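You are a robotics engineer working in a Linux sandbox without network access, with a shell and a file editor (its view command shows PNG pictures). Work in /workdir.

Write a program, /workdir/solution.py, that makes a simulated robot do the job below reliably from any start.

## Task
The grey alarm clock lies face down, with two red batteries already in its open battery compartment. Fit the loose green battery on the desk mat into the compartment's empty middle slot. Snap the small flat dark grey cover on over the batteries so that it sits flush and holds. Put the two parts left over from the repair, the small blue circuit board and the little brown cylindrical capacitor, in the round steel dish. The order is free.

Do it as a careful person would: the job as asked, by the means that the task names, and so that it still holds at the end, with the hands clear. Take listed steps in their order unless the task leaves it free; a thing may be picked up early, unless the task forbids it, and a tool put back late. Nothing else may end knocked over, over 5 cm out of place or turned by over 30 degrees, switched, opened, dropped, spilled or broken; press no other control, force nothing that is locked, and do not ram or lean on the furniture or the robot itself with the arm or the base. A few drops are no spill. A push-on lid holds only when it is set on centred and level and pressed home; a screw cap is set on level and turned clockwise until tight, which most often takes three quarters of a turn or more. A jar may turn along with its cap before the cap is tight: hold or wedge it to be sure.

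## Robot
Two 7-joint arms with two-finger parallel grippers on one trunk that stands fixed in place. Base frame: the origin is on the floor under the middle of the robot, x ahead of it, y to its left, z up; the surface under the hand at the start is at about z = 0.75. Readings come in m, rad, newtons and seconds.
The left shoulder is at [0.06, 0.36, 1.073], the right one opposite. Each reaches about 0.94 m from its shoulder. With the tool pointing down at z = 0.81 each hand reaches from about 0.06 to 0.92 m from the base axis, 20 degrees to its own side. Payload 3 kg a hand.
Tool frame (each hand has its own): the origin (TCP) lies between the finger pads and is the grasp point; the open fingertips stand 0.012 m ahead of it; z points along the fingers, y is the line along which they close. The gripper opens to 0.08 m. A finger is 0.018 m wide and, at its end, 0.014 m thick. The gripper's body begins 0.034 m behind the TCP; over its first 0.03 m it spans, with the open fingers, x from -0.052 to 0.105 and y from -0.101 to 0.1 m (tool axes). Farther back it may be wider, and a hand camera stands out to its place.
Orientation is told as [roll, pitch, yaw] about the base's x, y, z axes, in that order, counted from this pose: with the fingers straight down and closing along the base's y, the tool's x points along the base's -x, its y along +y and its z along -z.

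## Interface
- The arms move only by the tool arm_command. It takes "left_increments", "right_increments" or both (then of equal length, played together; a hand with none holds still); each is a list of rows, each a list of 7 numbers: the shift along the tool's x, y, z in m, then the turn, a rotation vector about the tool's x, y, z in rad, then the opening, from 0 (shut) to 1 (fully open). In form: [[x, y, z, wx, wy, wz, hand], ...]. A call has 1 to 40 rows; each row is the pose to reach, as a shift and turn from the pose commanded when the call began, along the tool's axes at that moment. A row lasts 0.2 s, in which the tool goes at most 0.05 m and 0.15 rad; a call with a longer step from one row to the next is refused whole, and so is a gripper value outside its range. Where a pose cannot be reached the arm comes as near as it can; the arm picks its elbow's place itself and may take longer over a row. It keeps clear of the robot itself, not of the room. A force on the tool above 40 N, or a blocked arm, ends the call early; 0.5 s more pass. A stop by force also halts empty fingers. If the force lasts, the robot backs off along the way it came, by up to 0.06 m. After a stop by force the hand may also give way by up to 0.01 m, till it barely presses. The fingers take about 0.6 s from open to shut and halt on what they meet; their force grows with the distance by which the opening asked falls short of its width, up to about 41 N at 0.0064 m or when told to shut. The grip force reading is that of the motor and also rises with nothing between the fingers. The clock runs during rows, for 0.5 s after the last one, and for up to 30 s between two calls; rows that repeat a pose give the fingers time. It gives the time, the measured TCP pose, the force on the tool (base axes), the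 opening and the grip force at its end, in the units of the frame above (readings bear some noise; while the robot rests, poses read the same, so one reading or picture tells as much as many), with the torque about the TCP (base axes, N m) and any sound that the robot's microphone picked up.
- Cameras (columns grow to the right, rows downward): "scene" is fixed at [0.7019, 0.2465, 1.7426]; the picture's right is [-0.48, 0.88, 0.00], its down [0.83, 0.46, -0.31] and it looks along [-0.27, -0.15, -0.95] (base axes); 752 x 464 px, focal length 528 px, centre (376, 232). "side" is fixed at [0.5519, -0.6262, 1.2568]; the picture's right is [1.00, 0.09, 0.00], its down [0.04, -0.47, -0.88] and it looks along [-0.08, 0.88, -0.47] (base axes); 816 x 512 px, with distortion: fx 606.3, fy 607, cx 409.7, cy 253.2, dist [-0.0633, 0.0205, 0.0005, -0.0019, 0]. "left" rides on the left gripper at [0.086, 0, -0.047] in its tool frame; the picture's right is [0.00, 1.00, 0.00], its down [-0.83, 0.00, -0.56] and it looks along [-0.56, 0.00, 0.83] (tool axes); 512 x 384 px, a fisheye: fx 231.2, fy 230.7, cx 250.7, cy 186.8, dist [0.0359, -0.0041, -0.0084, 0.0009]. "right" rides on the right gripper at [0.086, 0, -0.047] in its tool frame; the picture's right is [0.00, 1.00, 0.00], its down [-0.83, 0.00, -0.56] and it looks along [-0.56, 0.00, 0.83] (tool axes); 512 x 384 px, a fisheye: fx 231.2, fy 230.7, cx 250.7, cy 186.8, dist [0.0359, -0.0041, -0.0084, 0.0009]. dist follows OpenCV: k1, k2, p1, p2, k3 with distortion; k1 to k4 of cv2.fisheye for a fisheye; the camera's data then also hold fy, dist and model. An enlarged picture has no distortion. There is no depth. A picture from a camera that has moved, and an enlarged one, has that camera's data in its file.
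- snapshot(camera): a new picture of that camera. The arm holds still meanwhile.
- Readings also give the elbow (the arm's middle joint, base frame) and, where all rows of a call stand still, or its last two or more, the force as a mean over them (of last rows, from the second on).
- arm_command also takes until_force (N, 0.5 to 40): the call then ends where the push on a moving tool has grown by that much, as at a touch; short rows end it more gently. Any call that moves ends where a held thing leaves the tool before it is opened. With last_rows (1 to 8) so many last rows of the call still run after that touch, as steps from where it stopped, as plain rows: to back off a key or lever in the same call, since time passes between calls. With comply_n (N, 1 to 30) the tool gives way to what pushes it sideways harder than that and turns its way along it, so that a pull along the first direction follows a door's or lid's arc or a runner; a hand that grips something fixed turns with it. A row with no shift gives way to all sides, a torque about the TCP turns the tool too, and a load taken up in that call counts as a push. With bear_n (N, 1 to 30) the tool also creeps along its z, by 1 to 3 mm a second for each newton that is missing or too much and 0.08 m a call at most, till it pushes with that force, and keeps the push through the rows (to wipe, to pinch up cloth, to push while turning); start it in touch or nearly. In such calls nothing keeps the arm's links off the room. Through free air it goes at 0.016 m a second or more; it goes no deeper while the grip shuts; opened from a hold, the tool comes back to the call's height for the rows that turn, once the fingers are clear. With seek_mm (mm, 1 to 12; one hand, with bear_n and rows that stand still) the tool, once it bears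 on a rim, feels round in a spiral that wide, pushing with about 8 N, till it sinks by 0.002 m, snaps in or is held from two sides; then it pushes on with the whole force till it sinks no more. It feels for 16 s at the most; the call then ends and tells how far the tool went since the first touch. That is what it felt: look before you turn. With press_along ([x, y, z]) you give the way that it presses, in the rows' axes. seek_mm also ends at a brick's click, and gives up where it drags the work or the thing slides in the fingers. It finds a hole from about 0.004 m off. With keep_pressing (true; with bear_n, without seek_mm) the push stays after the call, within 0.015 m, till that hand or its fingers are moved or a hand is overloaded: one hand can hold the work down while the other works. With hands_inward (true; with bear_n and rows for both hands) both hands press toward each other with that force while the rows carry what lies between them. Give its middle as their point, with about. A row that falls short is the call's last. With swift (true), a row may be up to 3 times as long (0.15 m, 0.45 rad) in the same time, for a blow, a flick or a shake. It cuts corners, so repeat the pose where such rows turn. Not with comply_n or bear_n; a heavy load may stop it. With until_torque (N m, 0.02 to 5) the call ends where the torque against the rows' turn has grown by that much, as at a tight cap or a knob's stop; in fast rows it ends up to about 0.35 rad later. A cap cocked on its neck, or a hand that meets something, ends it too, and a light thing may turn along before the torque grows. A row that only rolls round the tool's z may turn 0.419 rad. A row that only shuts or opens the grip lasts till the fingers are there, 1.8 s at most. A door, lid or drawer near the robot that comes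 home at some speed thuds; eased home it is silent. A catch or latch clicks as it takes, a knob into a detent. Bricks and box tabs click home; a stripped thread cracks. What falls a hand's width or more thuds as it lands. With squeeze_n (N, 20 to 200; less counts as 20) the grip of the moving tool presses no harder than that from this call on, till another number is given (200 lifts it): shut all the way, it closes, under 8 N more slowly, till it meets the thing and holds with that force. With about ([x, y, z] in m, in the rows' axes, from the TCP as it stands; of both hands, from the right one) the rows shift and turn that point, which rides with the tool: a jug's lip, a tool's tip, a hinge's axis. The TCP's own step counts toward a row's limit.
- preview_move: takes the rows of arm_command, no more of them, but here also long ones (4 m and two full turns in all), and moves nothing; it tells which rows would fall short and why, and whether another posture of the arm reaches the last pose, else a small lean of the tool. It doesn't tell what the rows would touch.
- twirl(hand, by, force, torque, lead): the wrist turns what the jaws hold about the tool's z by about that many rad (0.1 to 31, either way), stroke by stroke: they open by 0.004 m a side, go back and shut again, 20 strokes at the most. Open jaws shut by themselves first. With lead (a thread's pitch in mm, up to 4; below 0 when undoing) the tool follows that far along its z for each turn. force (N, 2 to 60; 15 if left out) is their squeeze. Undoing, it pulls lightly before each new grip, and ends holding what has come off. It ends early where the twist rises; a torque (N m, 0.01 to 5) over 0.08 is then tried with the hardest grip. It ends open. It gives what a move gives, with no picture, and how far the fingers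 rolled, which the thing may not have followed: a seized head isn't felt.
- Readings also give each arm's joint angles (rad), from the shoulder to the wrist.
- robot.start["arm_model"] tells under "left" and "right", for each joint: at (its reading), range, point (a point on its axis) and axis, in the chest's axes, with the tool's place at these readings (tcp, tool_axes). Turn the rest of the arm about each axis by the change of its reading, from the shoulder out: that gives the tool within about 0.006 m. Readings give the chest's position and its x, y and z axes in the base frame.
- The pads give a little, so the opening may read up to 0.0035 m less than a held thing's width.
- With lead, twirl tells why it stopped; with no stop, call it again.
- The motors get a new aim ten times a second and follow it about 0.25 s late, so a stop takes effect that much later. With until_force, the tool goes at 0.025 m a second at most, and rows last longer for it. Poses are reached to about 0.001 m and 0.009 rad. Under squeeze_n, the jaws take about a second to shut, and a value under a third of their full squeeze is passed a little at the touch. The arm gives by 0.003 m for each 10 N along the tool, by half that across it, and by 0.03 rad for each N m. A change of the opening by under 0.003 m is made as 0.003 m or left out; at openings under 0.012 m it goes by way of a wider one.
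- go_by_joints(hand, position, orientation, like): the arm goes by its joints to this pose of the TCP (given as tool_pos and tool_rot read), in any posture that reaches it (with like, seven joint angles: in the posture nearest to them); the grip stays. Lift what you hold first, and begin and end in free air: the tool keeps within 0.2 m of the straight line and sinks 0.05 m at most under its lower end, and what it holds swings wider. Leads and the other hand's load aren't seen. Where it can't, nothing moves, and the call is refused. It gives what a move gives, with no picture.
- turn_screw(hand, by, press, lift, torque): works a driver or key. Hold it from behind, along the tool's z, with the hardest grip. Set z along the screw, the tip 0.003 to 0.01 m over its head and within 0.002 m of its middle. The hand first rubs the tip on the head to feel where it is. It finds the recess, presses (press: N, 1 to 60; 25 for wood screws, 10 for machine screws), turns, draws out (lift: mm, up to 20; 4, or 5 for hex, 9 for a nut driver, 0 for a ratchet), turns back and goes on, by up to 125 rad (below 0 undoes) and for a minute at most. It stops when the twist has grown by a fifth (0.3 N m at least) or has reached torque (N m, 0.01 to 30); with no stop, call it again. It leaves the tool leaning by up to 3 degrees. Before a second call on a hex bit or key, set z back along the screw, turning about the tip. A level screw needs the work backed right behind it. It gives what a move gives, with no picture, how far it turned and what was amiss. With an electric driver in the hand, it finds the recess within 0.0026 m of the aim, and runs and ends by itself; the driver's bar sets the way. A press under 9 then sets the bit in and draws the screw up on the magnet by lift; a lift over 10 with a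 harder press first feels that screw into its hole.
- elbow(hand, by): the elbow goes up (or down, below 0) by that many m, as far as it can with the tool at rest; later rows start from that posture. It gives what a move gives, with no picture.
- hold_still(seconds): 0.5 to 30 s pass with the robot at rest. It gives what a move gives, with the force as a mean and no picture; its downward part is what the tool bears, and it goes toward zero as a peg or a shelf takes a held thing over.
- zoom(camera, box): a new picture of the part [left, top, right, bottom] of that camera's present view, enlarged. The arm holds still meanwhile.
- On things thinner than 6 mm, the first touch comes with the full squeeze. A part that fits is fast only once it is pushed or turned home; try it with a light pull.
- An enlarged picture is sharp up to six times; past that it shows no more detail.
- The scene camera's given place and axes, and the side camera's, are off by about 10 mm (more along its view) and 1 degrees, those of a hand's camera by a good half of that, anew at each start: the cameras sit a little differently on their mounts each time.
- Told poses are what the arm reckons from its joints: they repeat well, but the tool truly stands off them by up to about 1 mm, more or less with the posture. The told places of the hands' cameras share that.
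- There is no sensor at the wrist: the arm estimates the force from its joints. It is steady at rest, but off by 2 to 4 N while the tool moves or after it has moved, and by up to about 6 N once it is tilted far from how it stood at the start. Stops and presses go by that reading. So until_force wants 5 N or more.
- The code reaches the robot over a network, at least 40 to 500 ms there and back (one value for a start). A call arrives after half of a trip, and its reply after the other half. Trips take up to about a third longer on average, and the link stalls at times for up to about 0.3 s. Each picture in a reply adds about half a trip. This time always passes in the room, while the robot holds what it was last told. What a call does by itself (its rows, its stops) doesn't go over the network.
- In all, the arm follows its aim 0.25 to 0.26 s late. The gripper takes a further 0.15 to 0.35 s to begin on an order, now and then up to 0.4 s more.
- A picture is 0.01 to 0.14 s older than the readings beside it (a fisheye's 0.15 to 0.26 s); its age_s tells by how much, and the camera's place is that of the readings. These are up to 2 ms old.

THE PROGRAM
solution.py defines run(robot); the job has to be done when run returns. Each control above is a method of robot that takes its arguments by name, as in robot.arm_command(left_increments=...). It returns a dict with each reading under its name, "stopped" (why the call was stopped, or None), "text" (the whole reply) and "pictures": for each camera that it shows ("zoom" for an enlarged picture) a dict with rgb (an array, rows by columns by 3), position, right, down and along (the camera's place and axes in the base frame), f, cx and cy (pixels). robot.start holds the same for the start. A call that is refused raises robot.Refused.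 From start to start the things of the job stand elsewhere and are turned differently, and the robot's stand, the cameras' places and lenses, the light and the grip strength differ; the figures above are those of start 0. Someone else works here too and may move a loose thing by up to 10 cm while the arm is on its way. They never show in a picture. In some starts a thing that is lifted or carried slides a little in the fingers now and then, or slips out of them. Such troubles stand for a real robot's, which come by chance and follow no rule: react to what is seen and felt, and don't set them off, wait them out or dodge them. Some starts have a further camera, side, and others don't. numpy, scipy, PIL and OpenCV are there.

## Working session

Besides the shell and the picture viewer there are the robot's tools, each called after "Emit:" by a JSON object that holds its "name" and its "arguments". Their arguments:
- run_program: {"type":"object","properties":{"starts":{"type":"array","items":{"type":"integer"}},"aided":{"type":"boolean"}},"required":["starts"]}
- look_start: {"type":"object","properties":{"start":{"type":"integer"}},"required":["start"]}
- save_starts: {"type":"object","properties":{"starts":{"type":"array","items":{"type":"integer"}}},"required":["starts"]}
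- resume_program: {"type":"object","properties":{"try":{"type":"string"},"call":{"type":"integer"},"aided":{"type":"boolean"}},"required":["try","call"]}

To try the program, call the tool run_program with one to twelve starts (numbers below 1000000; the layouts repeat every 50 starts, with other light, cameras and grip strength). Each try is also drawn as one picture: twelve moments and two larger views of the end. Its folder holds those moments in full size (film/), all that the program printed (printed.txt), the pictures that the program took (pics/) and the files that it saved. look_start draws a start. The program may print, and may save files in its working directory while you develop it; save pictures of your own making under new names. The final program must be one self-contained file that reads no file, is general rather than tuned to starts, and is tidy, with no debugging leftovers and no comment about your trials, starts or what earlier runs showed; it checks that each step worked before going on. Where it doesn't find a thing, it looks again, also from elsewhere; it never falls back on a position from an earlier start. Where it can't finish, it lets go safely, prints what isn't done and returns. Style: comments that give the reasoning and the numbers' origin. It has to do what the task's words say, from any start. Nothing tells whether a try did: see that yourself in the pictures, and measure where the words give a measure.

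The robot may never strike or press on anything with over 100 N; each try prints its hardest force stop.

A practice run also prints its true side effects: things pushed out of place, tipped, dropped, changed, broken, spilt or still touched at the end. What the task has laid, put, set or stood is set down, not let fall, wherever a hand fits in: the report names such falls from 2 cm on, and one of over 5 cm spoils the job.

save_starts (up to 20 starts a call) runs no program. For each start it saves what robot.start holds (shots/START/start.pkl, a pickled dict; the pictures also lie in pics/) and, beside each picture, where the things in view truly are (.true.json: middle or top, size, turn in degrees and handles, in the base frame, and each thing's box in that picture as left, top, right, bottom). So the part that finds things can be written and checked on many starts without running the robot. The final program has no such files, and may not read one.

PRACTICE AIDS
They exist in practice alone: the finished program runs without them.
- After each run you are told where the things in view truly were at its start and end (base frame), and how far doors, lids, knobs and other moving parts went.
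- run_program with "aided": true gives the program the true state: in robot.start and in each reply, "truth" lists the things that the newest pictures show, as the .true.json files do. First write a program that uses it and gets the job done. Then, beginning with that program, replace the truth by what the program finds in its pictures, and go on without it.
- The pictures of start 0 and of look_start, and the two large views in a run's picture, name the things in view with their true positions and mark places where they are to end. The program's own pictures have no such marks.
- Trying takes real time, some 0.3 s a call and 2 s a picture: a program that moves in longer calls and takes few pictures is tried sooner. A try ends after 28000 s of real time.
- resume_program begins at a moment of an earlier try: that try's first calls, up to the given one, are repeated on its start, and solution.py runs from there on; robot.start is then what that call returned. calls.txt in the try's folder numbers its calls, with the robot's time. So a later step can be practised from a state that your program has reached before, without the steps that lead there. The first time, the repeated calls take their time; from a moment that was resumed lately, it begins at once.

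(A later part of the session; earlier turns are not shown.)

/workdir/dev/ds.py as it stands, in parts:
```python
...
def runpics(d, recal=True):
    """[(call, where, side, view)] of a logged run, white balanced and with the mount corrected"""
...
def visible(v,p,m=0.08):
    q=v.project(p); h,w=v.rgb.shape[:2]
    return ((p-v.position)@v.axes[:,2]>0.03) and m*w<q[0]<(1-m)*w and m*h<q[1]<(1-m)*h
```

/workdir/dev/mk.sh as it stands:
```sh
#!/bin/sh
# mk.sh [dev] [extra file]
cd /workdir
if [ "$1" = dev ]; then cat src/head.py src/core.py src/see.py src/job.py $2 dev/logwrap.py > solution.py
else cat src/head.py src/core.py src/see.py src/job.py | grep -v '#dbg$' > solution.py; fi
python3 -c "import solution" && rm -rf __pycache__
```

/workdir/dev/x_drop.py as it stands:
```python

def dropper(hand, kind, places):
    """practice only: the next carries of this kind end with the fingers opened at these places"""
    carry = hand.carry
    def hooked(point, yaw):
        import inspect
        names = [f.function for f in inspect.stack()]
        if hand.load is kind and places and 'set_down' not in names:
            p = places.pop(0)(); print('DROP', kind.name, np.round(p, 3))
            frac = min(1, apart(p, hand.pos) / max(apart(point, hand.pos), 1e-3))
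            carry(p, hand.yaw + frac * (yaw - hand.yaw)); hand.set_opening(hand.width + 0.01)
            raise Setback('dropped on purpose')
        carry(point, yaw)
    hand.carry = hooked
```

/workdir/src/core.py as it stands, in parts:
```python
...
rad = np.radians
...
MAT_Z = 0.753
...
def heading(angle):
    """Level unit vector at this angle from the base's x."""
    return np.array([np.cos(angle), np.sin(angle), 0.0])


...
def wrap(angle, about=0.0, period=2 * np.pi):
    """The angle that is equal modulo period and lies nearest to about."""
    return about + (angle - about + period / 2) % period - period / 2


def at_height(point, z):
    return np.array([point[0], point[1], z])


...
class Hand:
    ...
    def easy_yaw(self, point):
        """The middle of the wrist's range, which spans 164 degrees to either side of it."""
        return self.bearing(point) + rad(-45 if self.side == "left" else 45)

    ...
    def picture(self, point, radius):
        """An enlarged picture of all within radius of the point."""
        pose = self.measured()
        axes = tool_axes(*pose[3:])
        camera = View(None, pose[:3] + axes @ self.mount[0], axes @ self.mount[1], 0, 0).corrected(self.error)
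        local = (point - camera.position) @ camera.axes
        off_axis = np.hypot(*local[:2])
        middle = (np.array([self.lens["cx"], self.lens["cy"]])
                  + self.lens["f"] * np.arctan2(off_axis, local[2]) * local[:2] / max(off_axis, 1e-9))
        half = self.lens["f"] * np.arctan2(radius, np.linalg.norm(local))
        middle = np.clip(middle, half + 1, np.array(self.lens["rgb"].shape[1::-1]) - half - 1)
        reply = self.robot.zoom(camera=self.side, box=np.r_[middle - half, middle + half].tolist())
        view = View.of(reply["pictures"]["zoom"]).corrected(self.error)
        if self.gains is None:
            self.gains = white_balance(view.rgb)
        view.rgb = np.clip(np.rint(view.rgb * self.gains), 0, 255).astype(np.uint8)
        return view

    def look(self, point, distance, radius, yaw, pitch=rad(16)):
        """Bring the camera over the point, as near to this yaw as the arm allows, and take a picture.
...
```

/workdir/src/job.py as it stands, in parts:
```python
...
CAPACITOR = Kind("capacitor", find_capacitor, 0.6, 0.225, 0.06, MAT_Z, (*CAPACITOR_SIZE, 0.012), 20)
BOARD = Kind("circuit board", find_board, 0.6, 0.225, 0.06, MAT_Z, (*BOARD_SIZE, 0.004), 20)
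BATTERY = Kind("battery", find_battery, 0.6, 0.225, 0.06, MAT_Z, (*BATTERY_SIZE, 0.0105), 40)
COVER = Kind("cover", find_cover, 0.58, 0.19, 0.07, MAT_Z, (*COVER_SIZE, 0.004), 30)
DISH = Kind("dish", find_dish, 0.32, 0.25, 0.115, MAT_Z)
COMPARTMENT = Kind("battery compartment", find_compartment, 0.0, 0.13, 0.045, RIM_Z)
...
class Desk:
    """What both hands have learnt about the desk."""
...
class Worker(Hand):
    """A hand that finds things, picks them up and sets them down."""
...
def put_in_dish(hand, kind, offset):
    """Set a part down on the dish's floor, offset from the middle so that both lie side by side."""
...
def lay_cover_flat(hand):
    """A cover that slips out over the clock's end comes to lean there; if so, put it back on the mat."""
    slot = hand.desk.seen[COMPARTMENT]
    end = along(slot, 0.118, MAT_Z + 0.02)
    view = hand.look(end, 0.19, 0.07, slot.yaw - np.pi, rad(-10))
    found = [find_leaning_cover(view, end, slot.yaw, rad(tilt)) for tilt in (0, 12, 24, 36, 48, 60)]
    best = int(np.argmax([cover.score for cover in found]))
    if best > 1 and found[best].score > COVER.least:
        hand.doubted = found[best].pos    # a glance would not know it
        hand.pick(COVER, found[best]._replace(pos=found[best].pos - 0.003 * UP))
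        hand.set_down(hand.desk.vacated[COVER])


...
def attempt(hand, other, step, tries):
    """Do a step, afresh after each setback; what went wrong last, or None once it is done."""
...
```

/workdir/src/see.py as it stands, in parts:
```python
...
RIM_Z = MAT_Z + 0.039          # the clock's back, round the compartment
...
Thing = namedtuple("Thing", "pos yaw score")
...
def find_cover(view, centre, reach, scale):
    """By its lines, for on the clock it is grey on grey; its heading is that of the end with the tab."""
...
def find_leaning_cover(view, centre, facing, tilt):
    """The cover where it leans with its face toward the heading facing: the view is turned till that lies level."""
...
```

View /workdir/tmp/a.png

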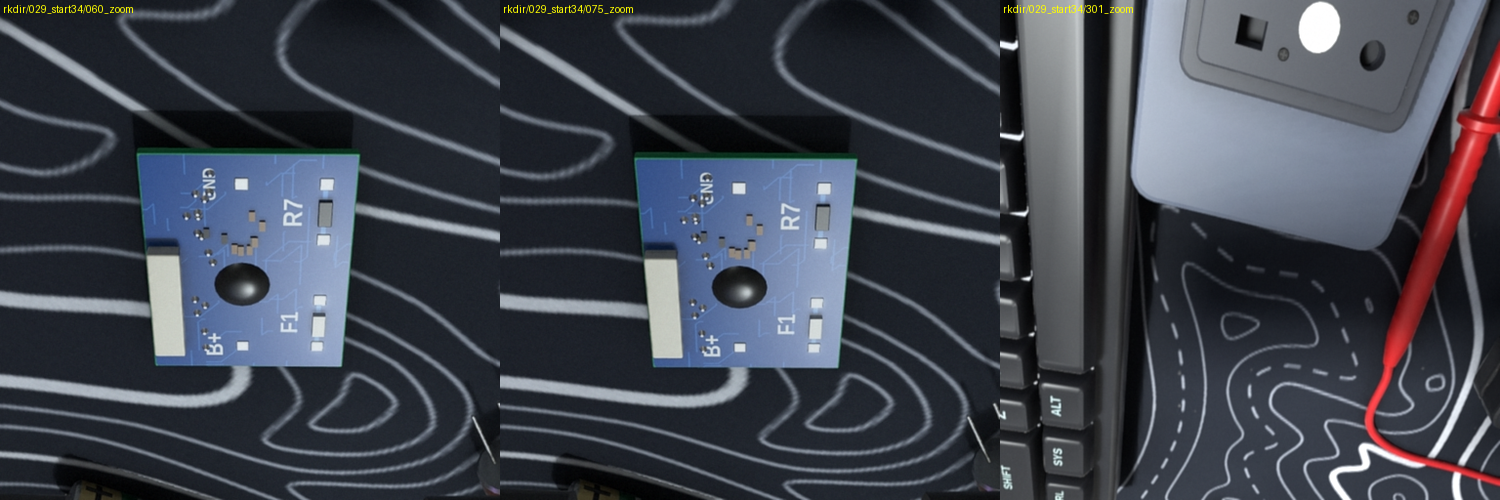

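```bash
cd /workdir; grep -a "pic " runs/028_start103/log.txt | sed -n 22,77p | cut -c1-130; cat dev/ds.py; cat dev/pic.sh
```

```text
      [76] pic 22 picture<glance<pick<step<attempt [0.613 0.436 0.863]
      [90] pic 23 picture<look<close_look<locate<step<attempt [0.65  0.356 0.944]
      [92] pic 24 picture<look<obstacles<pick<step<attempt [0.652 0.354 0.978]
      [94] pic 25 picture<obstacles<pick<step<attempt [0.703 0.354 0.978]
      [99] pic 26 picture<glance<pick<step<attempt [0.652 0.269 0.863]
      [117] pic 27 picture<look<close_look<locate<step<attempt [0.651 0.356 0.944]
      [119] pic 28 picture<look<close_look<locate<step<attempt [0.652 0.404 0.936]
      [121] pic 29 picture<look<leads<locate<step<attempt [0.651 0.355 1.053]
      [123] pic 30 picture<look<close_look<locate<step<attempt [0.835 0.242 0.942]
      [125] pic 31 picture<look<close_look<locate<step<attempt [0.876 0.27  0.937]
      [128] pic 32 picture<look<survey<leads<locate<step<attempt [0.58  0.421 1.134]
      [130] pic 33 picture<look<survey<leads<locate<step<attempt [0.578 0.17  1.132]
      [132] pic 34 picture<look<survey<leads<locate<step<attempt [ 0.499 -0.1    1.133]
      [134] pic 35 picture<look<close_look<locate<step<attempt [0.658 0.34  0.943]
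      [136] pic 36 picture<look<close_look<locate<step<attempt [0.658 0.389 0.937]
      [138] pic 37 picture<look<obstacles<pick<step<attempt [0.654 0.341 0.978]
      [140] pic 38 picture<obstacles<pick<step<attempt [0.704 0.342 0.979]
      [145] pic 39 picture<glance<pick<step<attempt [0.651 0.255 0.864]
      [148] pic 40 picture<look<close_look<locate<step<attempt [0.656 0.34  0.944]
      [150] pic 41 picture<look<close_look<locate<step<attempt [0.653 0.292 0.937]
      [152] pic 42 picture<look<leads<locate<step<attempt [0.656 0.339 1.053]
      [154] pic 43 picture<look<close_look<locate<step<attempt [0.663 0.338 0.943]
      [156] pic 44 picture<look<close_look<locate<step<attempt [0.613 0.342 0.937]
      [158] pic 45 picture<look<survey<leads<locate<step<attempt [0.579 0.42  1.133]
      [160] pic 46 picture<look<survey<leads<locate<step<attempt [0.579 0.169 1.131]
      [162] pic 47 picture<look<survey<leads<locate<step<attempt [ 0.498 -0.099  1.134]
      [164] pic 48 picture<look<close_look<locate<step<attempt [0.659 0.338 0.942]
      [166] pic 49 picture<look<close_look<locate<step<attempt [0.656 0.389 0.936]
      [168] pic 50 picture<look<obstacles<pick<step<attempt [0.654 0.34  0.978]
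      [170] pic 51 picture<obstacles<pick<step<attempt [0.705 0.341 0.978]
      [175] pic 52 picture<glance<pick<step<attempt [0.651 0.255 0.863]
      [193] pic 53 picture<look<close_look<locate<step<attempt [0.655 0.341 0.944]
      [195] pic 54 picture<look<close_look<locate<step<attempt [0.657 0.389 0.936]
      [197] pic 55 picture<look<obstacles<pick<step<attempt [0.654 0.342 0.978]
      [199] pic 56 picture<obstacles<pick<step<attempt [0.704 0.338 0.978]
      [204] pic 57 picture<glance<pick<step<attempt [0.651 0.255 0.864]
      [222] pic 58 picture<look<close_look<locate<step<attempt [0.654 0.341 0.943]
      [224] pic 59 picture<look<close_look<locate<step<attempt [0.657 0.389 0.936]
      [226] pic 60 picture<look<leads<locate<step<attempt [0.654 0.341 1.053]
      [228] pic 61 picture<look<close_look<locate<step<attempt [0.663 0.337 0.943]
      [230] pic 62 picture<look<close_look<locate<step<attempt [0.615 0.342 0.937]
      [232] pic 63 picture<look<survey<leads<locate<step<attempt [0.578 0.42  1.133]
      [234] pic 64 picture<look<survey<leads<locate<step<attempt [0.578 0.17  1.133]
      [236] pic 65 picture<look<survey<leads<locate<step<attempt [ 0.499 -0.101  1.133]
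      [238] pic 66 picture<look<close_look<locate<step<attempt [0.661 0.34  0.944]
      [240] pic 67 picture<look<close_look<locate<step<attempt [0.658 0.388 0.938]
      [242] pic 68 picture<look<obstacles<pick<step<attempt [0.657 0.341 0.979]
      [244] pic 69 picture<obstacles<pick<step<attempt [0.706 0.341 0.977]
      [249] pic 70 picture<glance<pick<step<attempt [0.653 0.268 0.863]
      [267] pic 71 picture<look<close_look<locate<step<attempt [0.658 0.355 0.944]
      [269] pic 72 picture<look<close_look<locate<step<attempt [0.66  0.404 0.935]
      [271] pic 73 picture<look<leads<locate<step<attempt [0.658 0.354 1.054]
      [273] pic 74 picture<look<close_look<locate<step<attempt [0.654 0.304 0.943]
      [275] pic 75 picture<look<obstacles<pick<step<attempt [0.656 0.304 0.978]
      [277] pic 76 picture<obstacles<pick<step<attempt [0.706 0.299 0.977]
      [282] pic 77 picture<glance<pick<step<attempt [0.648 0.218 0.881]
import sys,glob,pickle,time,os
exec(open('src/core.py').read())
exec(open('src/see.py').read())
from PIL import Image
np.set_printoptions(suppress=True,precision=4,linewidth=200)
def sets():
    for f in sorted(glob.glob('runs/*/data.pkl')):
        D,T=pickle.load(open(f,'rb')); name=f.split('/')[1]
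        V=[(tag,side,View(**v),t) for tag,side,v,t in D]
        cf=f'tmp/cal_{name}.pkl'
        if os.path.exists(cf): E=pickle.load(open(cf,'rb'))
        else:
            E={}
            spot=at_height(np.mean([T[n]['centre'] for n in('small battery','capacitor','salvaged circuit board')],0),MAT_Z)
            for s in('left','right'):
                t=time.time(); E[s]=mount_error([v for tag,side,v,_ in V if tag=='cal' and side==s],spot); print(name,s,E[s]*1000,time.time()-t)
            pickle.dump(E,open(cf,'wb'))
        yield name,[(tag,side,v if tag=='survey' else v.corrected(E[side][:6]),t) for tag,side,v,t in V],T
def sheet(ims,cols,out='tmp/a.png',size=None):
    if size: ims=[cv2.resize(i,(size,int(size*i.shape[0]/i.shape[1])),interpolation=cv2.INTER_AREA) for i in ims]
    ims=[np.dstack([i]*3) if i.ndim==2 else i for i in ims]
    h=max(i.shape[0] for i in ims);w=max(i.shape[1] for i in ims)
    W=np.zeros((h*((len(ims)+cols-1)//cols),w*cols,3),np.uint8)
    for k,i in enumerate(ims): W[k//cols*h:k//cols*h+i.shape[0],k%cols*w:k%cols*w+i.shape[1]]=i
    Image.fromarray(W).save(out)
import json
def load(f,err=None):
    d=json.load(open(f[:-4]+'.json')); d['rgb']=np.array(Image.open(f).convert('RGB')); v=View.of(d)
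    return v if err is None else v.corrected(err)
import re
def runpics(d, recal=True):
    """[(call, where, side, view)] of a logged run, white balanced and with the mount corrected"""
    L=open(d+'/log.txt').read(); fs=sorted(glob.glob(d+'/pics/*_zoom.png')); out=[]; side=None; gains={}
    for l in L.split('\n'):
        m=re.match(r'\s*\[(\d+)\] mv \S* (left|right) ',l)
        if m: side=m[2]
        m=re.match(r'\s*\[(\d+)\] pic (\d+) (\S+)',l)
        if m:
            v=load(fs[int(m[2])-1]); g=gains.setdefault(side,white_balance(v.rgb)) if side not in gains else gains[side]
            v.rgb=np.clip(np.rint(v.rgb*g),0,255).astype(np.uint8); out.append([int(m[1]),m[3],side,v])
    cf='tmp/cal2_'+d.split('/')[-1]+'.pkl'
    if os.path.exists(cf): E=pickle.load(open(cf,'rb'))
    else:
        E={}
        for s in gains:
            V=[v for _,w,sd,v in out if sd==s and 'calibration' in w][-6:]
            E[s]=mount_error(V,V[3].on_plane(V[3].centre,MAT_Z))
        pickle.dump(E,open(cf,'wb'))
    return [(n,w,s,v.corrected(E[s])) for n,w,s,v in out]
AT=pickle.load(open('tmp/alltruth.pkl','rb'))
NAMES={'bat':'small battery','cap':'capacitor','pcb':'salvaged circuit board','cov':'battery cover','dish':'steel parts dish'}
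def track(d,n):
    """call -> (centre, yaw deg, held) of thing n in an aided logged run"""
    s=int(d.split('start')[1])%50; T=AT[s]
    t=T.get(NAMES[n]) or dict(centre=np.array(T['centre clock battery slot']['top'])+[-0.003,0.195,-0.023],yaw=-90); ev=[(0,np.array(t['centre']),t['yaw'],False)]
    for l in open(d+'/log.txt'):
        m=re.match(r'\s*\[(\d+)\] t[\d.]+ (JUMP|now) '+n+r' (\[.*?\]) (\S+) ',l)
        if m: ev.append((int(m[1]),np.array(eval(m[3])),float(m[4]),False))
        m=re.match(r'\s*\[(\d+)\] t[\d.]+ (held|SLID) '+n+r' \[(.*?)\] (\[.*?\])',l)
        if m: ev.append((int(m[1]),np.array(eval(m[4])),None,True))
    return lambda c:[e for e in ev if e[0]<=c][-1]
def allpics(pat='*'):
    for f in sorted(glob.glob(f'tmp/set_{pat}.pkl')):
        for r,c,w,s,v,t in pickle.load(open(f,'rb')): yield r,c,w,s,View(**v),t
def visible(v,p,m=0.08):
    q=v.project(p); h,w=v.rgb.shape[:2]
    return ((p-v.position)@v.axes[:,2]>0.03) and m*w<q[0]<(1-m)*w and m*h<q[1]<(1-m)*h
#!/bin/sh
# pic.sh run_start call -> file of the zoom taken at that log call number
n=$(grep -a "\[$2\] pic " /workdir/runs/$1/log.txt | sed 's/.* pic \([0-9]*\) .*/\1/'); ls /workdir/runs/$1/pics/*_zoom.png | sed -n "${n}p"
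```

```bash
cd /workdir; cat > tmp/le.py <<'E'
exec(open('dev/ds.py').read())
P=runpics('runs/028_start103')
slot=Thing(np.array([0.653,0.225,RIM_Z]),rad(84.7),1)
end=at_height(slot.pos+0.118*heading(slot.yaw),MAT_Z+0.02)
import io,contextlib
for c,w,s,v in P:
    if 'close_look' in w and visible(v,end,0.2):
        R=[]
        for tilt in (0,12,24,36,48):
            try:
                with contextlib.redirect_stdout(io.StringIO()): t=find_leaning_cover(v,end,slot.yaw,rad(tilt))
                R.append(f'{t.score:.2f}')
                if tilt==36: p=t
            except Exception as e: R.append('ERR')
        f=next(find_cover(v,at_height(end,MAT_Z),0.06,0.0002))
        print(c,np.round(v.position,3),R,np.round(p.pos,3),round(np.degrees(p.yaw)),'flat',round(f.score,2),np.round(f.pos,3),round(np.degrees(f.yaw)))
E
time python3 tmp/le.py
```

```text
59 [0.669 0.356 0.941] ['0.80', '0.78', '0.59', '0.55', '0.50'] [0.664 0.349 0.747] 92 flat 0.83 [0.665 0.353 0.756] 90
90 [0.654 0.358 0.942] ['0.80', '0.76', '0.56', '0.56', '0.53'] [0.651 0.35  0.747] 92 flat 0.84 [0.652 0.354 0.756] 90
117 [0.655 0.358 0.942] ['0.50', '0.54', '0.57', '0.75', '0.68'] [0.655 0.344 0.771] 85 flat 0.52 [0.657 0.34  0.756] 90
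119 [0.656 0.406 0.934] ['0.55', '0.64', '0.69', '0.74', '0.69'] [0.655 0.344 0.771] 85 flat 0.56 [0.654 0.341 0.766] 84
134 [0.662 0.342 0.942] ['0.45', '0.49', '0.55', '0.73', '0.65'] [0.655 0.344 0.771] 85 flat 0.45 [0.652 0.342 0.756] 78
136 [0.662 0.39  0.935] ['0.59', '0.65', '0.67', '0.79', '0.65'] [0.655 0.344 0.771] 85 flat 0.6 [0.655 0.341 0.77 ] 87
148 [0.652 0.339 0.942] ['0.39', '0.50', '0.54', '0.72', '0.63'] [0.655 0.343 0.772] 85 flat 0.39 [0.662 0.336 0.766] 174
150 [0.648 0.291 0.935] ['0.36', '0.39', '0.43', '0.69', '0.52'] [0.655 0.343 0.773] 85 flat 0.37 [0.663 0.345 0.756] 175
154 [0.661 0.343 0.941] ['0.44', '0.47', '0.51', '0.76', '0.63'] [0.655 0.344 0.771] 85 flat 0.45 [0.658 0.342 0.756] 89
156 [0.612 0.347 0.935] ['0.44', '0.46', '0.50', '0.69', '0.55'] [0.655 0.344 0.771] 84 flat 0.47 [0.656 0.342 0.756] 90
164 [0.663 0.34  0.94 ] ['0.45', '0.49', '0.54', '0.72', '0.65'] [0.655 0.344 0.771] 85 flat 0.45 [0.651 0.342 0.756] 78
166 [0.661 0.39  0.934] ['0.59', '0.65', '0.68', '0.79', '0.65'] [0.655 0.344 0.771] 85 flat 0.59 [0.655 0.341 0.77 ] 87
193 [0.659 0.342 0.943] ['0.46', '0.41', '0.54', '0.73', '0.66'] [0.655 0.344 0.772] 85 flat 0.46 [0.65  0.341 0.756] 78
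195 [0.661 0.39  0.934] ['0.60', '0.64', '0.66', '0.79', '0.64'] [0.654 0.343 0.771] 85 flat 0.59 [0.655 0.34  0.77 ] 87
222 [0.658 0.342 0.941] ['0.36', '0.45', '0.54', '0.73', '0.65'] [0.657 0.344 0.771] 85 flat 0.44 [0.659 0.341 0.756] 90
224 [0.661 0.39  0.934] ['0.59', '0.64', '0.67', '0.79', '0.64'] [0.656 0.343 0.77 ] 85 flat 0.58 [0.657 0.34  0.77 ] 87
228 [0.662 0.342 0.941] ['0.42', '0.40', '0.51', '0.74', '0.60'] [0.657 0.344 0.772] 84 flat 0.42 [0.653 0.342 0.756] 78
230 [0.614 0.346 0.935] ['0.42', '0.45', '0.49', '0.68', '0.55'] [0.656 0.344 0.772] 84 flat 0.44 [0.657 0.341 0.756] 90
238 [0.665 0.341 0.942] ['0.45', '0.48', '0.54', '0.72', '0.64'] [0.657 0.344 0.772] 85 flat 0.45 [0.652 0.342 0.756] 78
240 [0.662 0.389 0.936] ['0.58', '0.64', '0.67', '0.78', '0.65'] [0.657 0.344 0.771] 85 flat 0.58 [0.657 0.34  0.77 ] 87
267 [0.662 0.356 0.942] ['0.33', '0.32', '0.36', '0.43', '0.42'] [0.656 0.309 0.798] 84 flat 0.34 [0.648 0.315 0.793] 355
269 [0.665 0.405 0.933] ['0.24', '0.22', '0.23', '0.24', '0.25'] [0.642 0.368 0.768] 11 flat 0.25 [0.637 0.373 0.785] 94
273 [0.659 0.305 0.941] ['0.72', '0.77', '0.61', '0.56', '0.44'] [0.655 0.301 0.783] 86 flat 0.74 [0.656 0.304 0.789] 84
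real	2m7.805s
user	3m9.174s
sys	0m0.582s
```

```bash
cd /workdir; grep -a "\[26[0-3]\]\|\[25[6-9]\]" runs/029_start34/log.txt | cut -c1-220
```

```text
      [256] mv settle<carry<approach_slot<lay_cover<fit_cover left [0.6119, 0.2444, 0.8159] [ 0.2  0.3 84.9] w 0.0394 gf 28.4 F [-0.8, 0.1, 0.9] 
    [256] t357.4 held cov [ 0.3 -0.2  9.9  0.1  0.   0.3 39.4] [0.612, 0.244, 0.806] [0.804, 0.808] settle<carry<approach_slot<lay_cover<fit_cover
      [257] pic 68 picture<glance<approach_slot<lay_cover<fit_cover<attempt [0.604 0.159 0.864]
[257]    glance battery compartment (array([-0.2, -0.3,  0. ]), np.float64(0.3), 0.57)
      [258] mv settle<carry<lay_cover<fit_cover<attempt left [0.6056, 0.1828, 0.8165] [ 0.2 -0.2 84.4] w 0.0394 gf 27.6 F [-0.3, 0.6, 0.3] 
    [258] t359.0 held cov [ 0.8 -0.5 10.5 -0.4  0.  -0.2 39.4] [0.606, 0.182, 0.806] [0.804, 0.808] settle<carry<lay_cover<fit_cover<attempt
      [259] mv settle<carry<lay_cover<fit_cover<attempt left [0.6054, 0.1825, 0.8151] [-0.2 -0.1 84.9] w 0.0394 gf 27.6 F [-0.1, -0.2, 0.5] 
    [259] t359.8 held cov [ 0.6  0.4 10.1  0.1  0.  -0.1 39.4] [0.605, 0.182, 0.805] [0.802, 0.807] settle<carry<lay_cover<fit_cover<attempt
      [260] mv touch<lay_cover<fit_cover<attempt left [0.6054, 0.1821, 0.8074] [-0.3 -0.1 84.9] w 0.032 gf 0.3 F [-0.2, -0.2, 3.6] stop
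    [260] t361.0 now cov [0.606, 0.183, 0.795] -95.0 0 [0.793, 0.797] from [0.605, 0.182, 0.805] touch<lay_cover<fit_cover<attempt
    [260] ODD touch<lay_cover<fit_cover<attempt ['stopped in row 5 (left hand): the held thing left the tool; the commanded pose is now the measured one']
[260]    cover touch 0.7954
[260] SETBACK the cover slipped out
      [261] mv rise<let_go<attempt left [0.605, 0.1827, 0.8645] [-0.3 -0.1 84.9] w 0.0 gf 0.1 F [0.1, -0.3, 0.7] 
      [262] mv look<lay_cover_flat<fit_cover<attempt left [0.6142, 0.3082, 0.9122] [  0.1 -10.   98.7] w 0.0 gf 0.1 F [0.0, -2.0, -0.3] 
      [263] pic 69 picture<look<lay_cover_flat<fit_cover<attempt [0.628 0.216 0.944]
[263]    lean 0 [0.6246 0.2668 0.756 ] 175 0.43
[263]    lean 12 [0.6235 0.266  0.7626] 175 0.44
[263]    lean 24 [0.6226 0.2667 0.7687] 175 0.59
[263]    lean 36 [0.6185 0.2589 0.7981] 175 0.59
[263]    lean 48 [0.6272 0.2593 0.7979] 264 0.49
```

```bash
cd /workdir; python3 - <<'E'
p='src/job.py'; s=open(p).read()
s=s.replace("""    view = hand.look(end, 0.19, 0.07, slot.yaw - np.pi, rad(-10))
    found = [find_leaning_cover(view, end, slot.yaw, rad(tilt)) for tilt in (0, 12, 24, 36, 48, 60)]
    best = int(np.argmax([cover.score for cover in found]))
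    if best > 1 and found[best].score > COVER.least:
""","""    view = hand.look(end, 0.19, 0.07, wrap(slot.yaw + np.pi, hand.easy_yaw(end)), 0.0)
    found = [find_leaning_cover(view, end, slot.yaw, rad(tilt)) for tilt in (0, 12, 24, 36, 48)]
    best = int(np.argmax([cover.score for cover in found]))
    if best > 1 and found[best].score > 0.64:    # with the tilt free, other things score up to 0.6
""")
open(p,'w').write(s)
p='src/core.py'; s=open(p).read()
s=s.replace("""        half = self.lens["f"] * np.arctan2(radius, np.linalg.norm(local))
        middle = np.clip(middle, half + 1, np.array(self.lens["rgb"].shape[1::-1]) - half - 1)
""","""        size = np.array(self.lens["rgb"].shape[1::-1])
        half = min(self.lens["f"] * np.arctan2(radius, np.linalg.norm(local)), size.min() / 2 - 2)
        middle = np.clip(middle, half + 1, size - half - 1)
""")
open(p,'w').write(s)
E
cat > dev/x_t1.py <<'E'

exec(open('/workdir/dev/x_drop.py').read())
def run(robot):
    import os, re
    n = int(re.findall(r'start(\d+)', os.getcwd())[-1])
    desk = Desk()
    left, right = Worker(robot, "left", desk), Worker(robot, "right", desk)
    def toward(kind, d, turn=0):
        def f():
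            dish = desk.seen[DISH].pos; v = desk.vacated[kind][:3] - dish
            return dish + d * heading(np.arctan2(v[1], v[0]) + rad(turn))
        return f
    def S(dx, dy): return lambda: desk.seen[COMPARTMENT].pos + [dx, dy, 0]
    if n == 11:
        dropper(right, BOARD, [toward(BOARD, d) for d in (0.095, 0.082, 0.074, 0.064)])
        print(attempt(right, left, lambda hand: put_in_dish(hand, BOARD, 0.018), 14))
    if n == 12:
        dropper(right, CAPACITOR, [toward(CAPACITOR, d) for d in (0.09, 0.079, 0.073, 0.066)])
        print(attempt(right, left, lambda hand: put_in_dish(hand, CAPACITOR, -0.026), 14))
    if n == 13:
        dropper(left, BATTERY, [S(-0.02, -0.22), S(-0.03, -0.16), S(-0.01, -0.10), S(-0.005, -0.065), S(0, -0.04), S(0.005, 0.05)])
        print(attempt(left, right, fit_battery, 16))
    if n == 14:
        print(attempt(left, right, fit_battery, 6))
        dropper(left, COVER, [S(0.003, 0.11), S(0.003, 0.095), S(0.008, 0.06), S(0.004, 0.012)])
        print(attempt(left, right, fit_cover, 12))
E
dev/mk.sh dev dev/x_t1.py
```

```text
(no output)
```

Emit:
{"name": "run_program", "arguments": {"starts": [11,12,13,14], "aided": true}}

```text
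start 11: the program ran to its end; ended at 468 s after 377 calls; force stops 1, the hardest at 40 N; side effects: none; picture: runs/030_start11/film.png
truly, at the start (base frame, m): small battery middle [0.586, -0.024, 0.758], turned 82.0 degrees; centre clock battery slot top [0.603, 0.225, 0.779], turned -95.0 degrees; alarm clock middle [0.605, 0.246, 0.772], turned -95.0 degrees; salvaged circuit board middle [0.466, -0.184, 0.757], turned 135.0 degrees; steel parts dish middle [0.68, -0.1, 0.774], turned -90.0 degrees; capacitor middle [0.479, -0.076, 0.759], turned -57.0 degrees; test lead plug middle [0.486, 0.29, 0.787], turned -5.0 degrees; test lead plug middle [0.485, 0.276, 0.787], turned -5.0 degrees; range dial middle [0.481, 0.325, 0.783], turned to 135.0 degrees (shut 0.0, open 270.0); ribbon cable middle [0.567, 0.246, 0.777], its own corners [[0.564, 0.254, 0.762], [0.564, 0.237, 0.762], [0.577, 0.237, 0.788], [0.578, 0.254, 0.788]], 53% lying open; small battery middle [0.591, 0.227, 0.785], turned -92.0 degrees; small battery middle [0.614, 0.224, 0.785], turned -92.0 degrees; multimeter middle [0.481, 0.329, 0.766], turned -5.0 degrees; plastic jug middle [0.634, -0.363, 0.818], turned -10.0 degrees; test probe middle [0.557, 0.321, 0.759], turned -88.0 degrees; clock circuit board middle [0.549, 0.239, 0.757], turned -90.0 degrees
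truly, at the end (base frame, m): small battery middle [0.586, -0.024, 0.758], turned 82.0 degrees; centre clock battery slot top [0.603, 0.225, 0.779], turned -95.0 degrees; alarm clock middle [0.605, 0.246, 0.772], turned -95.0 degrees; salvaged circuit board middle [0.517, -0.161, 0.756], turned 101.0 degrees; steel parts dish middle [0.677, -0.101, 0.774], turned -95.0 degrees; capacitor middle [0.479, -0.076, 0.759], turned -57.0 degrees; scroll wheel middle [0.581, 0.06, 0.777], turned to -0.0 degrees (shut 0.0, open 360.0); menu mouse button middle [0.585, 0.044, 0.775], slid to -0.0 (shut 0.0, open 0.001); main mouse button middle [0.586, 0.076, 0.775], slid to -0.0 (shut 0.0, open 0.001); forward thumb button middle [0.566, 0.09, 0.774], slid to -0.0 (shut 0.0, open 0.001); keypad period key middle [0.659, 0.056, 0.782], slid to -0.0 (shut 0.0, open 0.004); back thumb button middle [0.55, 0.09, 0.774], slid to -0.0 (shut 0.0, open 0.001); keypad zero key middle [0.66, 0.085, 0.782], slid to -0.0 (shut 0.0, open 0.004); keypad enter key middle [0.668, 0.037, 0.782], slid to -0.0 (shut 0.0, open 0.004); keypad three key middle [0.678, 0.056, 0.782], slid to -0.0 (shut 0.0, open 0.004); keypad two key middle [0.678, 0.075, 0.782], slid to -0.0 (shut 0.0, open 0.004)
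truly, parts that move: range dial turns from 0 (shut) to 270 (open) degrees: 135 at the start, 135 to 135 on the way, 135 at the end; ctrl key slides from 0 (shut) to 4 (open) mm: -0 at the start, -0 to -0 on the way, -0 at the end; menu mouse button slides from 0 (shut) to 1 (open) mm: -0 at the start, -0 to -0 on the way, -0 at the end; keypad enter key slides from 0 (shut) to 4 (open) mm: -0 at the start, -0 to -0 on the way, -0 at the end; scroll wheel turns from 0 (shut) to 360 (open) degrees: -0 at the start, -0 to -0 on the way, -0 at the end; monitor power button slides from 0 (shut) to 2 (open) mm: -0 at the start, -0 to -0 on the way, -0 at the end; keypad plus key slides from 0 (shut) to 4 (open) mm: -0 at the start, -0 to -0 on the way, -0 at the end; keypad minus key slides from 0 (shut) to 4 (open) mm: -0 at the start, -0 to -0 on the way, -0 at the end

start 12: the program ran to its end; ended at 426 s after 330 calls; force stops 0; side effects: none; picture: runs/030_start12/film.png
truly, at the start (base frame, m): small battery middle [0.369, -0.109, 0.758], turned 93.0 degrees; centre clock battery slot top [0.553, 0.275, 0.779], turned -95.0 degrees; alarm clock middle [0.555, 0.296, 0.772], turned -95.0 degrees; salvaged circuit board middle [0.429, -0.077, 0.757], turned -36.0 degrees; steel parts dish middle [0.619, -0.054, 0.774], turned -71.0 degrees; capacitor middle [0.488, -0.011, 0.759], turned -108.0 degrees; menu mouse button middle [0.535, 0.094, 0.775], slid to -0.0 (shut 0.0, open 0.001); scroll wheel middle [0.531, 0.11, 0.777], turned to -0.0 degrees (shut 0.0, open 360.0); computer mouse middle [0.497, 0.111, 0.773], turned -91.0 degrees; space key middle [0.617, 0.375, 0.782], slid to -0.0 (shut 0.0, open 0.004); keypad enter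 key middle [0.618, 0.087, 0.782], slid to -0.0 (shut 0.0, open 0.004); v key middle [0.637, 0.396, 0.782], slid to -0.0 (shut 0.0, open 0.004); alt key middle [0.619, 0.447, 0.782], slid to -0.0 (shut 0.0, open 0.004); b key middle [0.636, 0.377, 0.782], slid to -0.0 (shut 0.0, open 0.004); main mouse button middle [0.536, 0.126, 0.775], slid to -0.0 (shut 0.0, open 0.001); c key middle [0.638, 0.415, 0.782], slid to -0.0 (shut 0.0, open 0.004)
truly, at the end (base frame, m): small battery middle [0.369, -0.109, 0.758], turned 93.0 degrees; centre clock battery slot top [0.553, 0.275, 0.779], turned -95.0 degrees; alarm clock middle [0.555, 0.296, 0.772], turned -95.0 degrees; salvaged circuit board middle [0.429, -0.077, 0.757], turned -36.0 degrees; steel parts dish middle [0.643, -0.06, 0.774], turned -71.0 degrees; capacitor middle [0.531, -0.03, 0.775], turned 0.0 degrees; keypad enter key middle [0.618, 0.087, 0.782], slid to -0.0 (shut 0.0, open 0.004); keypad period key middle [0.609, 0.106, 0.782], slid to -0.0 (shut 0.0, open 0.004); range dial middle [0.431, 0.375, 0.783], turned to 135.0 degrees (shut 0.0, open 270.0); keypad three key middle [0.628, 0.106, 0.782], slid to -0.0 (shut 0.0, open 0.004); keypad plus key middle [0.656, 0.086, 0.782], slid to -0.0 (shut 0.0, open 0.004); keypad six key middle [0.647, 0.105, 0.782], slid to -0.0 (shut 0.0, open 0.004); keypad two key middle [0.628, 0.125, 0.782], slid to -0.0 (shut 0.0, open 0.004); keypad zero key middle [0.61, 0.135, 0.782], slid to -0.0 (shut 0.0, open 0.004); menu mouse button middle [0.535, 0.094, 0.775], slid to -0.0 (shut 0.0, open 0.001); scroll wheel middle [0.531, 0.11, 0.777], turned to -0.0 degrees (shut 0.0, open 360.0)
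truly, parts that move: menu mouse button slides from 0 (shut) to 1 (open) mm: -0 at the start, -0 to -0 on the way, -0 at the end; scroll wheel turns from 0 (shut) to 360 (open) degrees: -0 at the start, -0 to -0 on the way, -0 at the end; space key slides from 0 (shut) to 4 (open) mm: -0 at the start, -0 to -0 on the way, -0 at the end; keypad enter key slides from 0 (shut) to 4 (open) mm: -0 at the start, -0 to -0 on the way, -0 at the end; v key slides from 0 (shut) to 4 (open) mm: -0 at the start, -0 to -0 on the way, -0 at the end; alt key slides from 0 (shut) to 4 (open) mm: -0 at the start, -0 to -0 on the way, -0 at the end; b key slides from 0 (shut) to 4 (open) mm: -0 at the start, -0 to -0 on the way, -0 at the end; main mouse button slides from 0 (shut) to 1 (open) mm: -0 at the start, -0 to -0 on the way, -0 at the end

start 13: the program ran to its end; ended at 683 s after 482 calls; force stops 0; side effects: none; picture: runs/030_start13/film.png
truly, at the start (base frame, m): small battery middle [0.455, -0.111, 0.758], turned -4.0 degrees; centre clock battery slot top [0.603, 0.275, 0.779], turned -95.0 degrees; alarm clock middle [0.605, 0.296, 0.772], turned -95.0 degrees; salvaged circuit board middle [0.512, -0.065, 0.757], turned -108.0 degrees; steel parts dish middle [0.636, -0.028, 0.774], turned -93.0 degrees; capacitor middle [0.436, 0.001, 0.759], turned -100.0 degrees; test lead plug middle [0.486, 0.34, 0.787], turned -5.0 degrees; test lead plug middle [0.485, 0.327, 0.787], turned -5.0 degrees; range dial middle [0.481, 0.375, 0.783], turned to 135.0 degrees (shut 0.0, open 270.0); ribbon cable middle [0.567, 0.296, 0.777], its own corners [[0.564, 0.304, 0.762], [0.564, 0.287, 0.762], [0.577, 0.288, 0.788], [0.578, 0.305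, 0.788]], 53% lying open; multimeter middle [0.481, 0.379, 0.766], turned -5.0 degrees; small battery middle [0.591, 0.277, 0.785], turned -92.0 degrees; small battery middle [0.614, 0.275, 0.785], turned -92.0 degrees; test probe middle [0.557, 0.371, 0.759], turned -88.0 degrees; clock circuit board middle [0.549, 0.29, 0.757], turned -90.0 degrees; flat brush middle [0.579, 0.207, 0.774], turned 171.0 degrees
truly, at the end (base frame, m): small battery middle [0.63, 0.186, 0.758], turned -65.0 degrees; centre clock battery slot top [0.603, 0.275, 0.779], turned -95.0 degrees; alarm clock middle [0.605, 0.296, 0.772], turned -95.0 degrees; salvaged circuit board middle [0.512, -0.065, 0.757], turned -108.0 degrees; steel parts dish middle [0.636, -0.028, 0.774], turned -93.0 degrees; capacitor middle [0.436, 0.001, 0.759], turned -100.0 degrees; computer mouse middle [0.547, 0.111, 0.773], turned -91.0 degrees; scroll wheel middle [0.581, 0.111, 0.777], turned to -0.0 degrees (shut 0.0, open 360.0); menu mouse button middle [0.585, 0.095, 0.775], slid to -0.0 (shut 0.0, open 0.001); back thumb button middle [0.549, 0.14, 0.774], slid to -0.0 (shut 0.0, open 0.001); forward thumb button middle [0.565, 0.14, 0.774], slid to -0.0 (shut 0.0, open 0.001); main mouse button middle [0.586, 0.127, 0.775], slid to -0.0 (shut 0.0, open 0.001); test probe middle [0.473, 0.201, 0.759], turned 79.0 degrees; keypad period key middle [0.659, 0.106, 0.782], slid to -0.0 (shut 0.0, open 0.004); keypad enter key middle [0.668, 0.087, 0.782], slid to -0.0 (shut 0.0, open 0.004); keypad zero key middle [0.66, 0.135, 0.782], slid to -0.0 (shut 0.0, open 0.004)
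truly, parts that move: range dial turns from 0 (shut) to 270 (open) degrees: 135 at the start, 135 to 135 on the way, 135 at the end; alt key slides from 0 (shut) to 4 (open) mm: -0 at the start, -0 to -0 on the way, -0 at the end; c key slides from 0 (shut) to 4 (open) mm: -0 at the start, -0 to -0 on the way, -0 at the end; x key slides from 0 (shut) to 4 (open) mm: -0 at the start, -0 to -0 on the way, -0 at the end; v key slides from 0 (shut) to 4 (open) mm: -0 at the start, -0 to -0 on the way, -0 at the end; space key slides from 0 (shut) to 4 (open) mm: -0 at the start, -0 to -0 on the way, -0 at the end; z key slides from 0 (shut) to 4 (open) mm: -0 at the start, -0 to -0 on the way, -0 at the end; sys key slides from 0 (shut) to 4 (open) mm: -0 at the start, -0 to -0 on the way, -0 at the end

start 14: the program ran to its end; ended at 510 s after 317 calls; force stops 0; side effects: none; picture: runs/030_start14/film.png
truly, at the start (base frame, m): small battery middle [0.538, -0.106, 0.758], turned -56.0 degrees; centre clock battery slot top [0.603, 0.225, 0.779], turned -95.0 degrees; alarm clock middle [0.605, 0.246, 0.772], turned -95.0 degrees; salvaged circuit board middle [0.551, -0.203, 0.757], turned -165.0 degrees; steel parts dish middle [0.68, -0.1, 0.774], turned -90.0 degrees; capacitor middle [0.437, -0.081, 0.759], turned 82.0 degrees; test lead plug middle [0.485, 0.276, 0.787], turned -5.0 degrees; test lead plug middle [0.486, 0.29, 0.787], turned -5.0 degrees; range dial middle [0.481, 0.325, 0.783], turned to 135.0 degrees (shut 0.0, open 270.0); ribbon cable middle [0.567, 0.246, 0.777], its own corners [[0.564, 0.254, 0.762], [0.564, 0.237, 0.762], [0.577, 0.237, 0.788], [0.578, 0.254, 0.788]], 53% lying open; small battery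 middle [0.591, 0.227, 0.785], turned -92.0 degrees; small battery middle [0.614, 0.224, 0.785], turned -92.0 degrees; multimeter middle [0.481, 0.329, 0.766], turned -5.0 degrees; plastic jug middle [0.634, -0.363, 0.818], turned -10.0 degrees; clock circuit board middle [0.549, 0.239, 0.757], turned -90.0 degrees; flat brush middle [0.579, 0.156, 0.774], turned 171.0 degrees
truly, at the end (base frame, m): small battery middle [0.607, 0.223, 0.784], turned -95.0 degrees; centre clock battery slot top [0.607, 0.223, 0.779], turned -95.0 degrees; alarm clock middle [0.609, 0.244, 0.772], turned -95.0 degrees; salvaged circuit board middle [0.551, -0.203, 0.757], turned -165.0 degrees; steel parts dish middle [0.68, -0.1, 0.774], turned -90.0 degrees; capacitor middle [0.437, -0.081, 0.759], turned 82.0 degrees; battery cover middle [0.607, 0.224, 0.794], turned -94.0 degrees; flat brush middle [0.579, 0.156, 0.774], turned 171.0 degrees; left key middle [0.662, 0.156, 0.782], slid to -0.0 (shut 0.0, open 0.004); down key middle [0.661, 0.137, 0.782], slid to -0.0 (shut 0.0, open 0.004); second ctrl key middle [0.663, 0.182, 0.782], slid to -0.0 (shut 0.0, open 0.004); right key middle [0.661, 0.118, 0.782], slid to -0.0 (shut 0.0, open 0.004); small battery middle [0.618, 0.223, 0.784], turned -95.0 degrees; small battery middle [0.595, 0.225, 0.784], turned -95.0 degrees; up key middle [0.68, 0.137, 0.782], slid to -0.0 (shut 0.0, open 0.004); menu key middle [0.664, 0.206, 0.782], slid to -0.0 (shut 0.0, open 0.004)
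truly, parts that move: range dial turns from 0 (shut) to 270 (open) degrees: 135 at the start, 135 to 135 on the way, 135 at the end; sys key slides from 0 (shut) to 4 (open) mm: -0 at the start, -0 to -0 on the way, -0 at the end; alt key slides from 0 (shut) to 4 (open) mm: -0 at the start, -0 to -0 on the way, -0 at the end; ctrl key slides from 0 (shut) to 4 (open) mm: -0 at the start, -0 to -0 on the way, -0 at the end; shift key slides from 0 (shut) to 4 (open) mm: -0 at the start, -0 to -0 on the way, -0 at the end; z key slides from 0 (shut) to 4 (open) mm: -0 at the start, -0 to -0 on the way, -0 at the end; x key slides from 0 (shut) to 4 (open) mm: -0 at the start, -0 to -0 on the way, -0 at the end; a key slides from 0 (shut) to 4 (open) mm: -0 at the start, -0 to -0 on the way, -0 at the end
```

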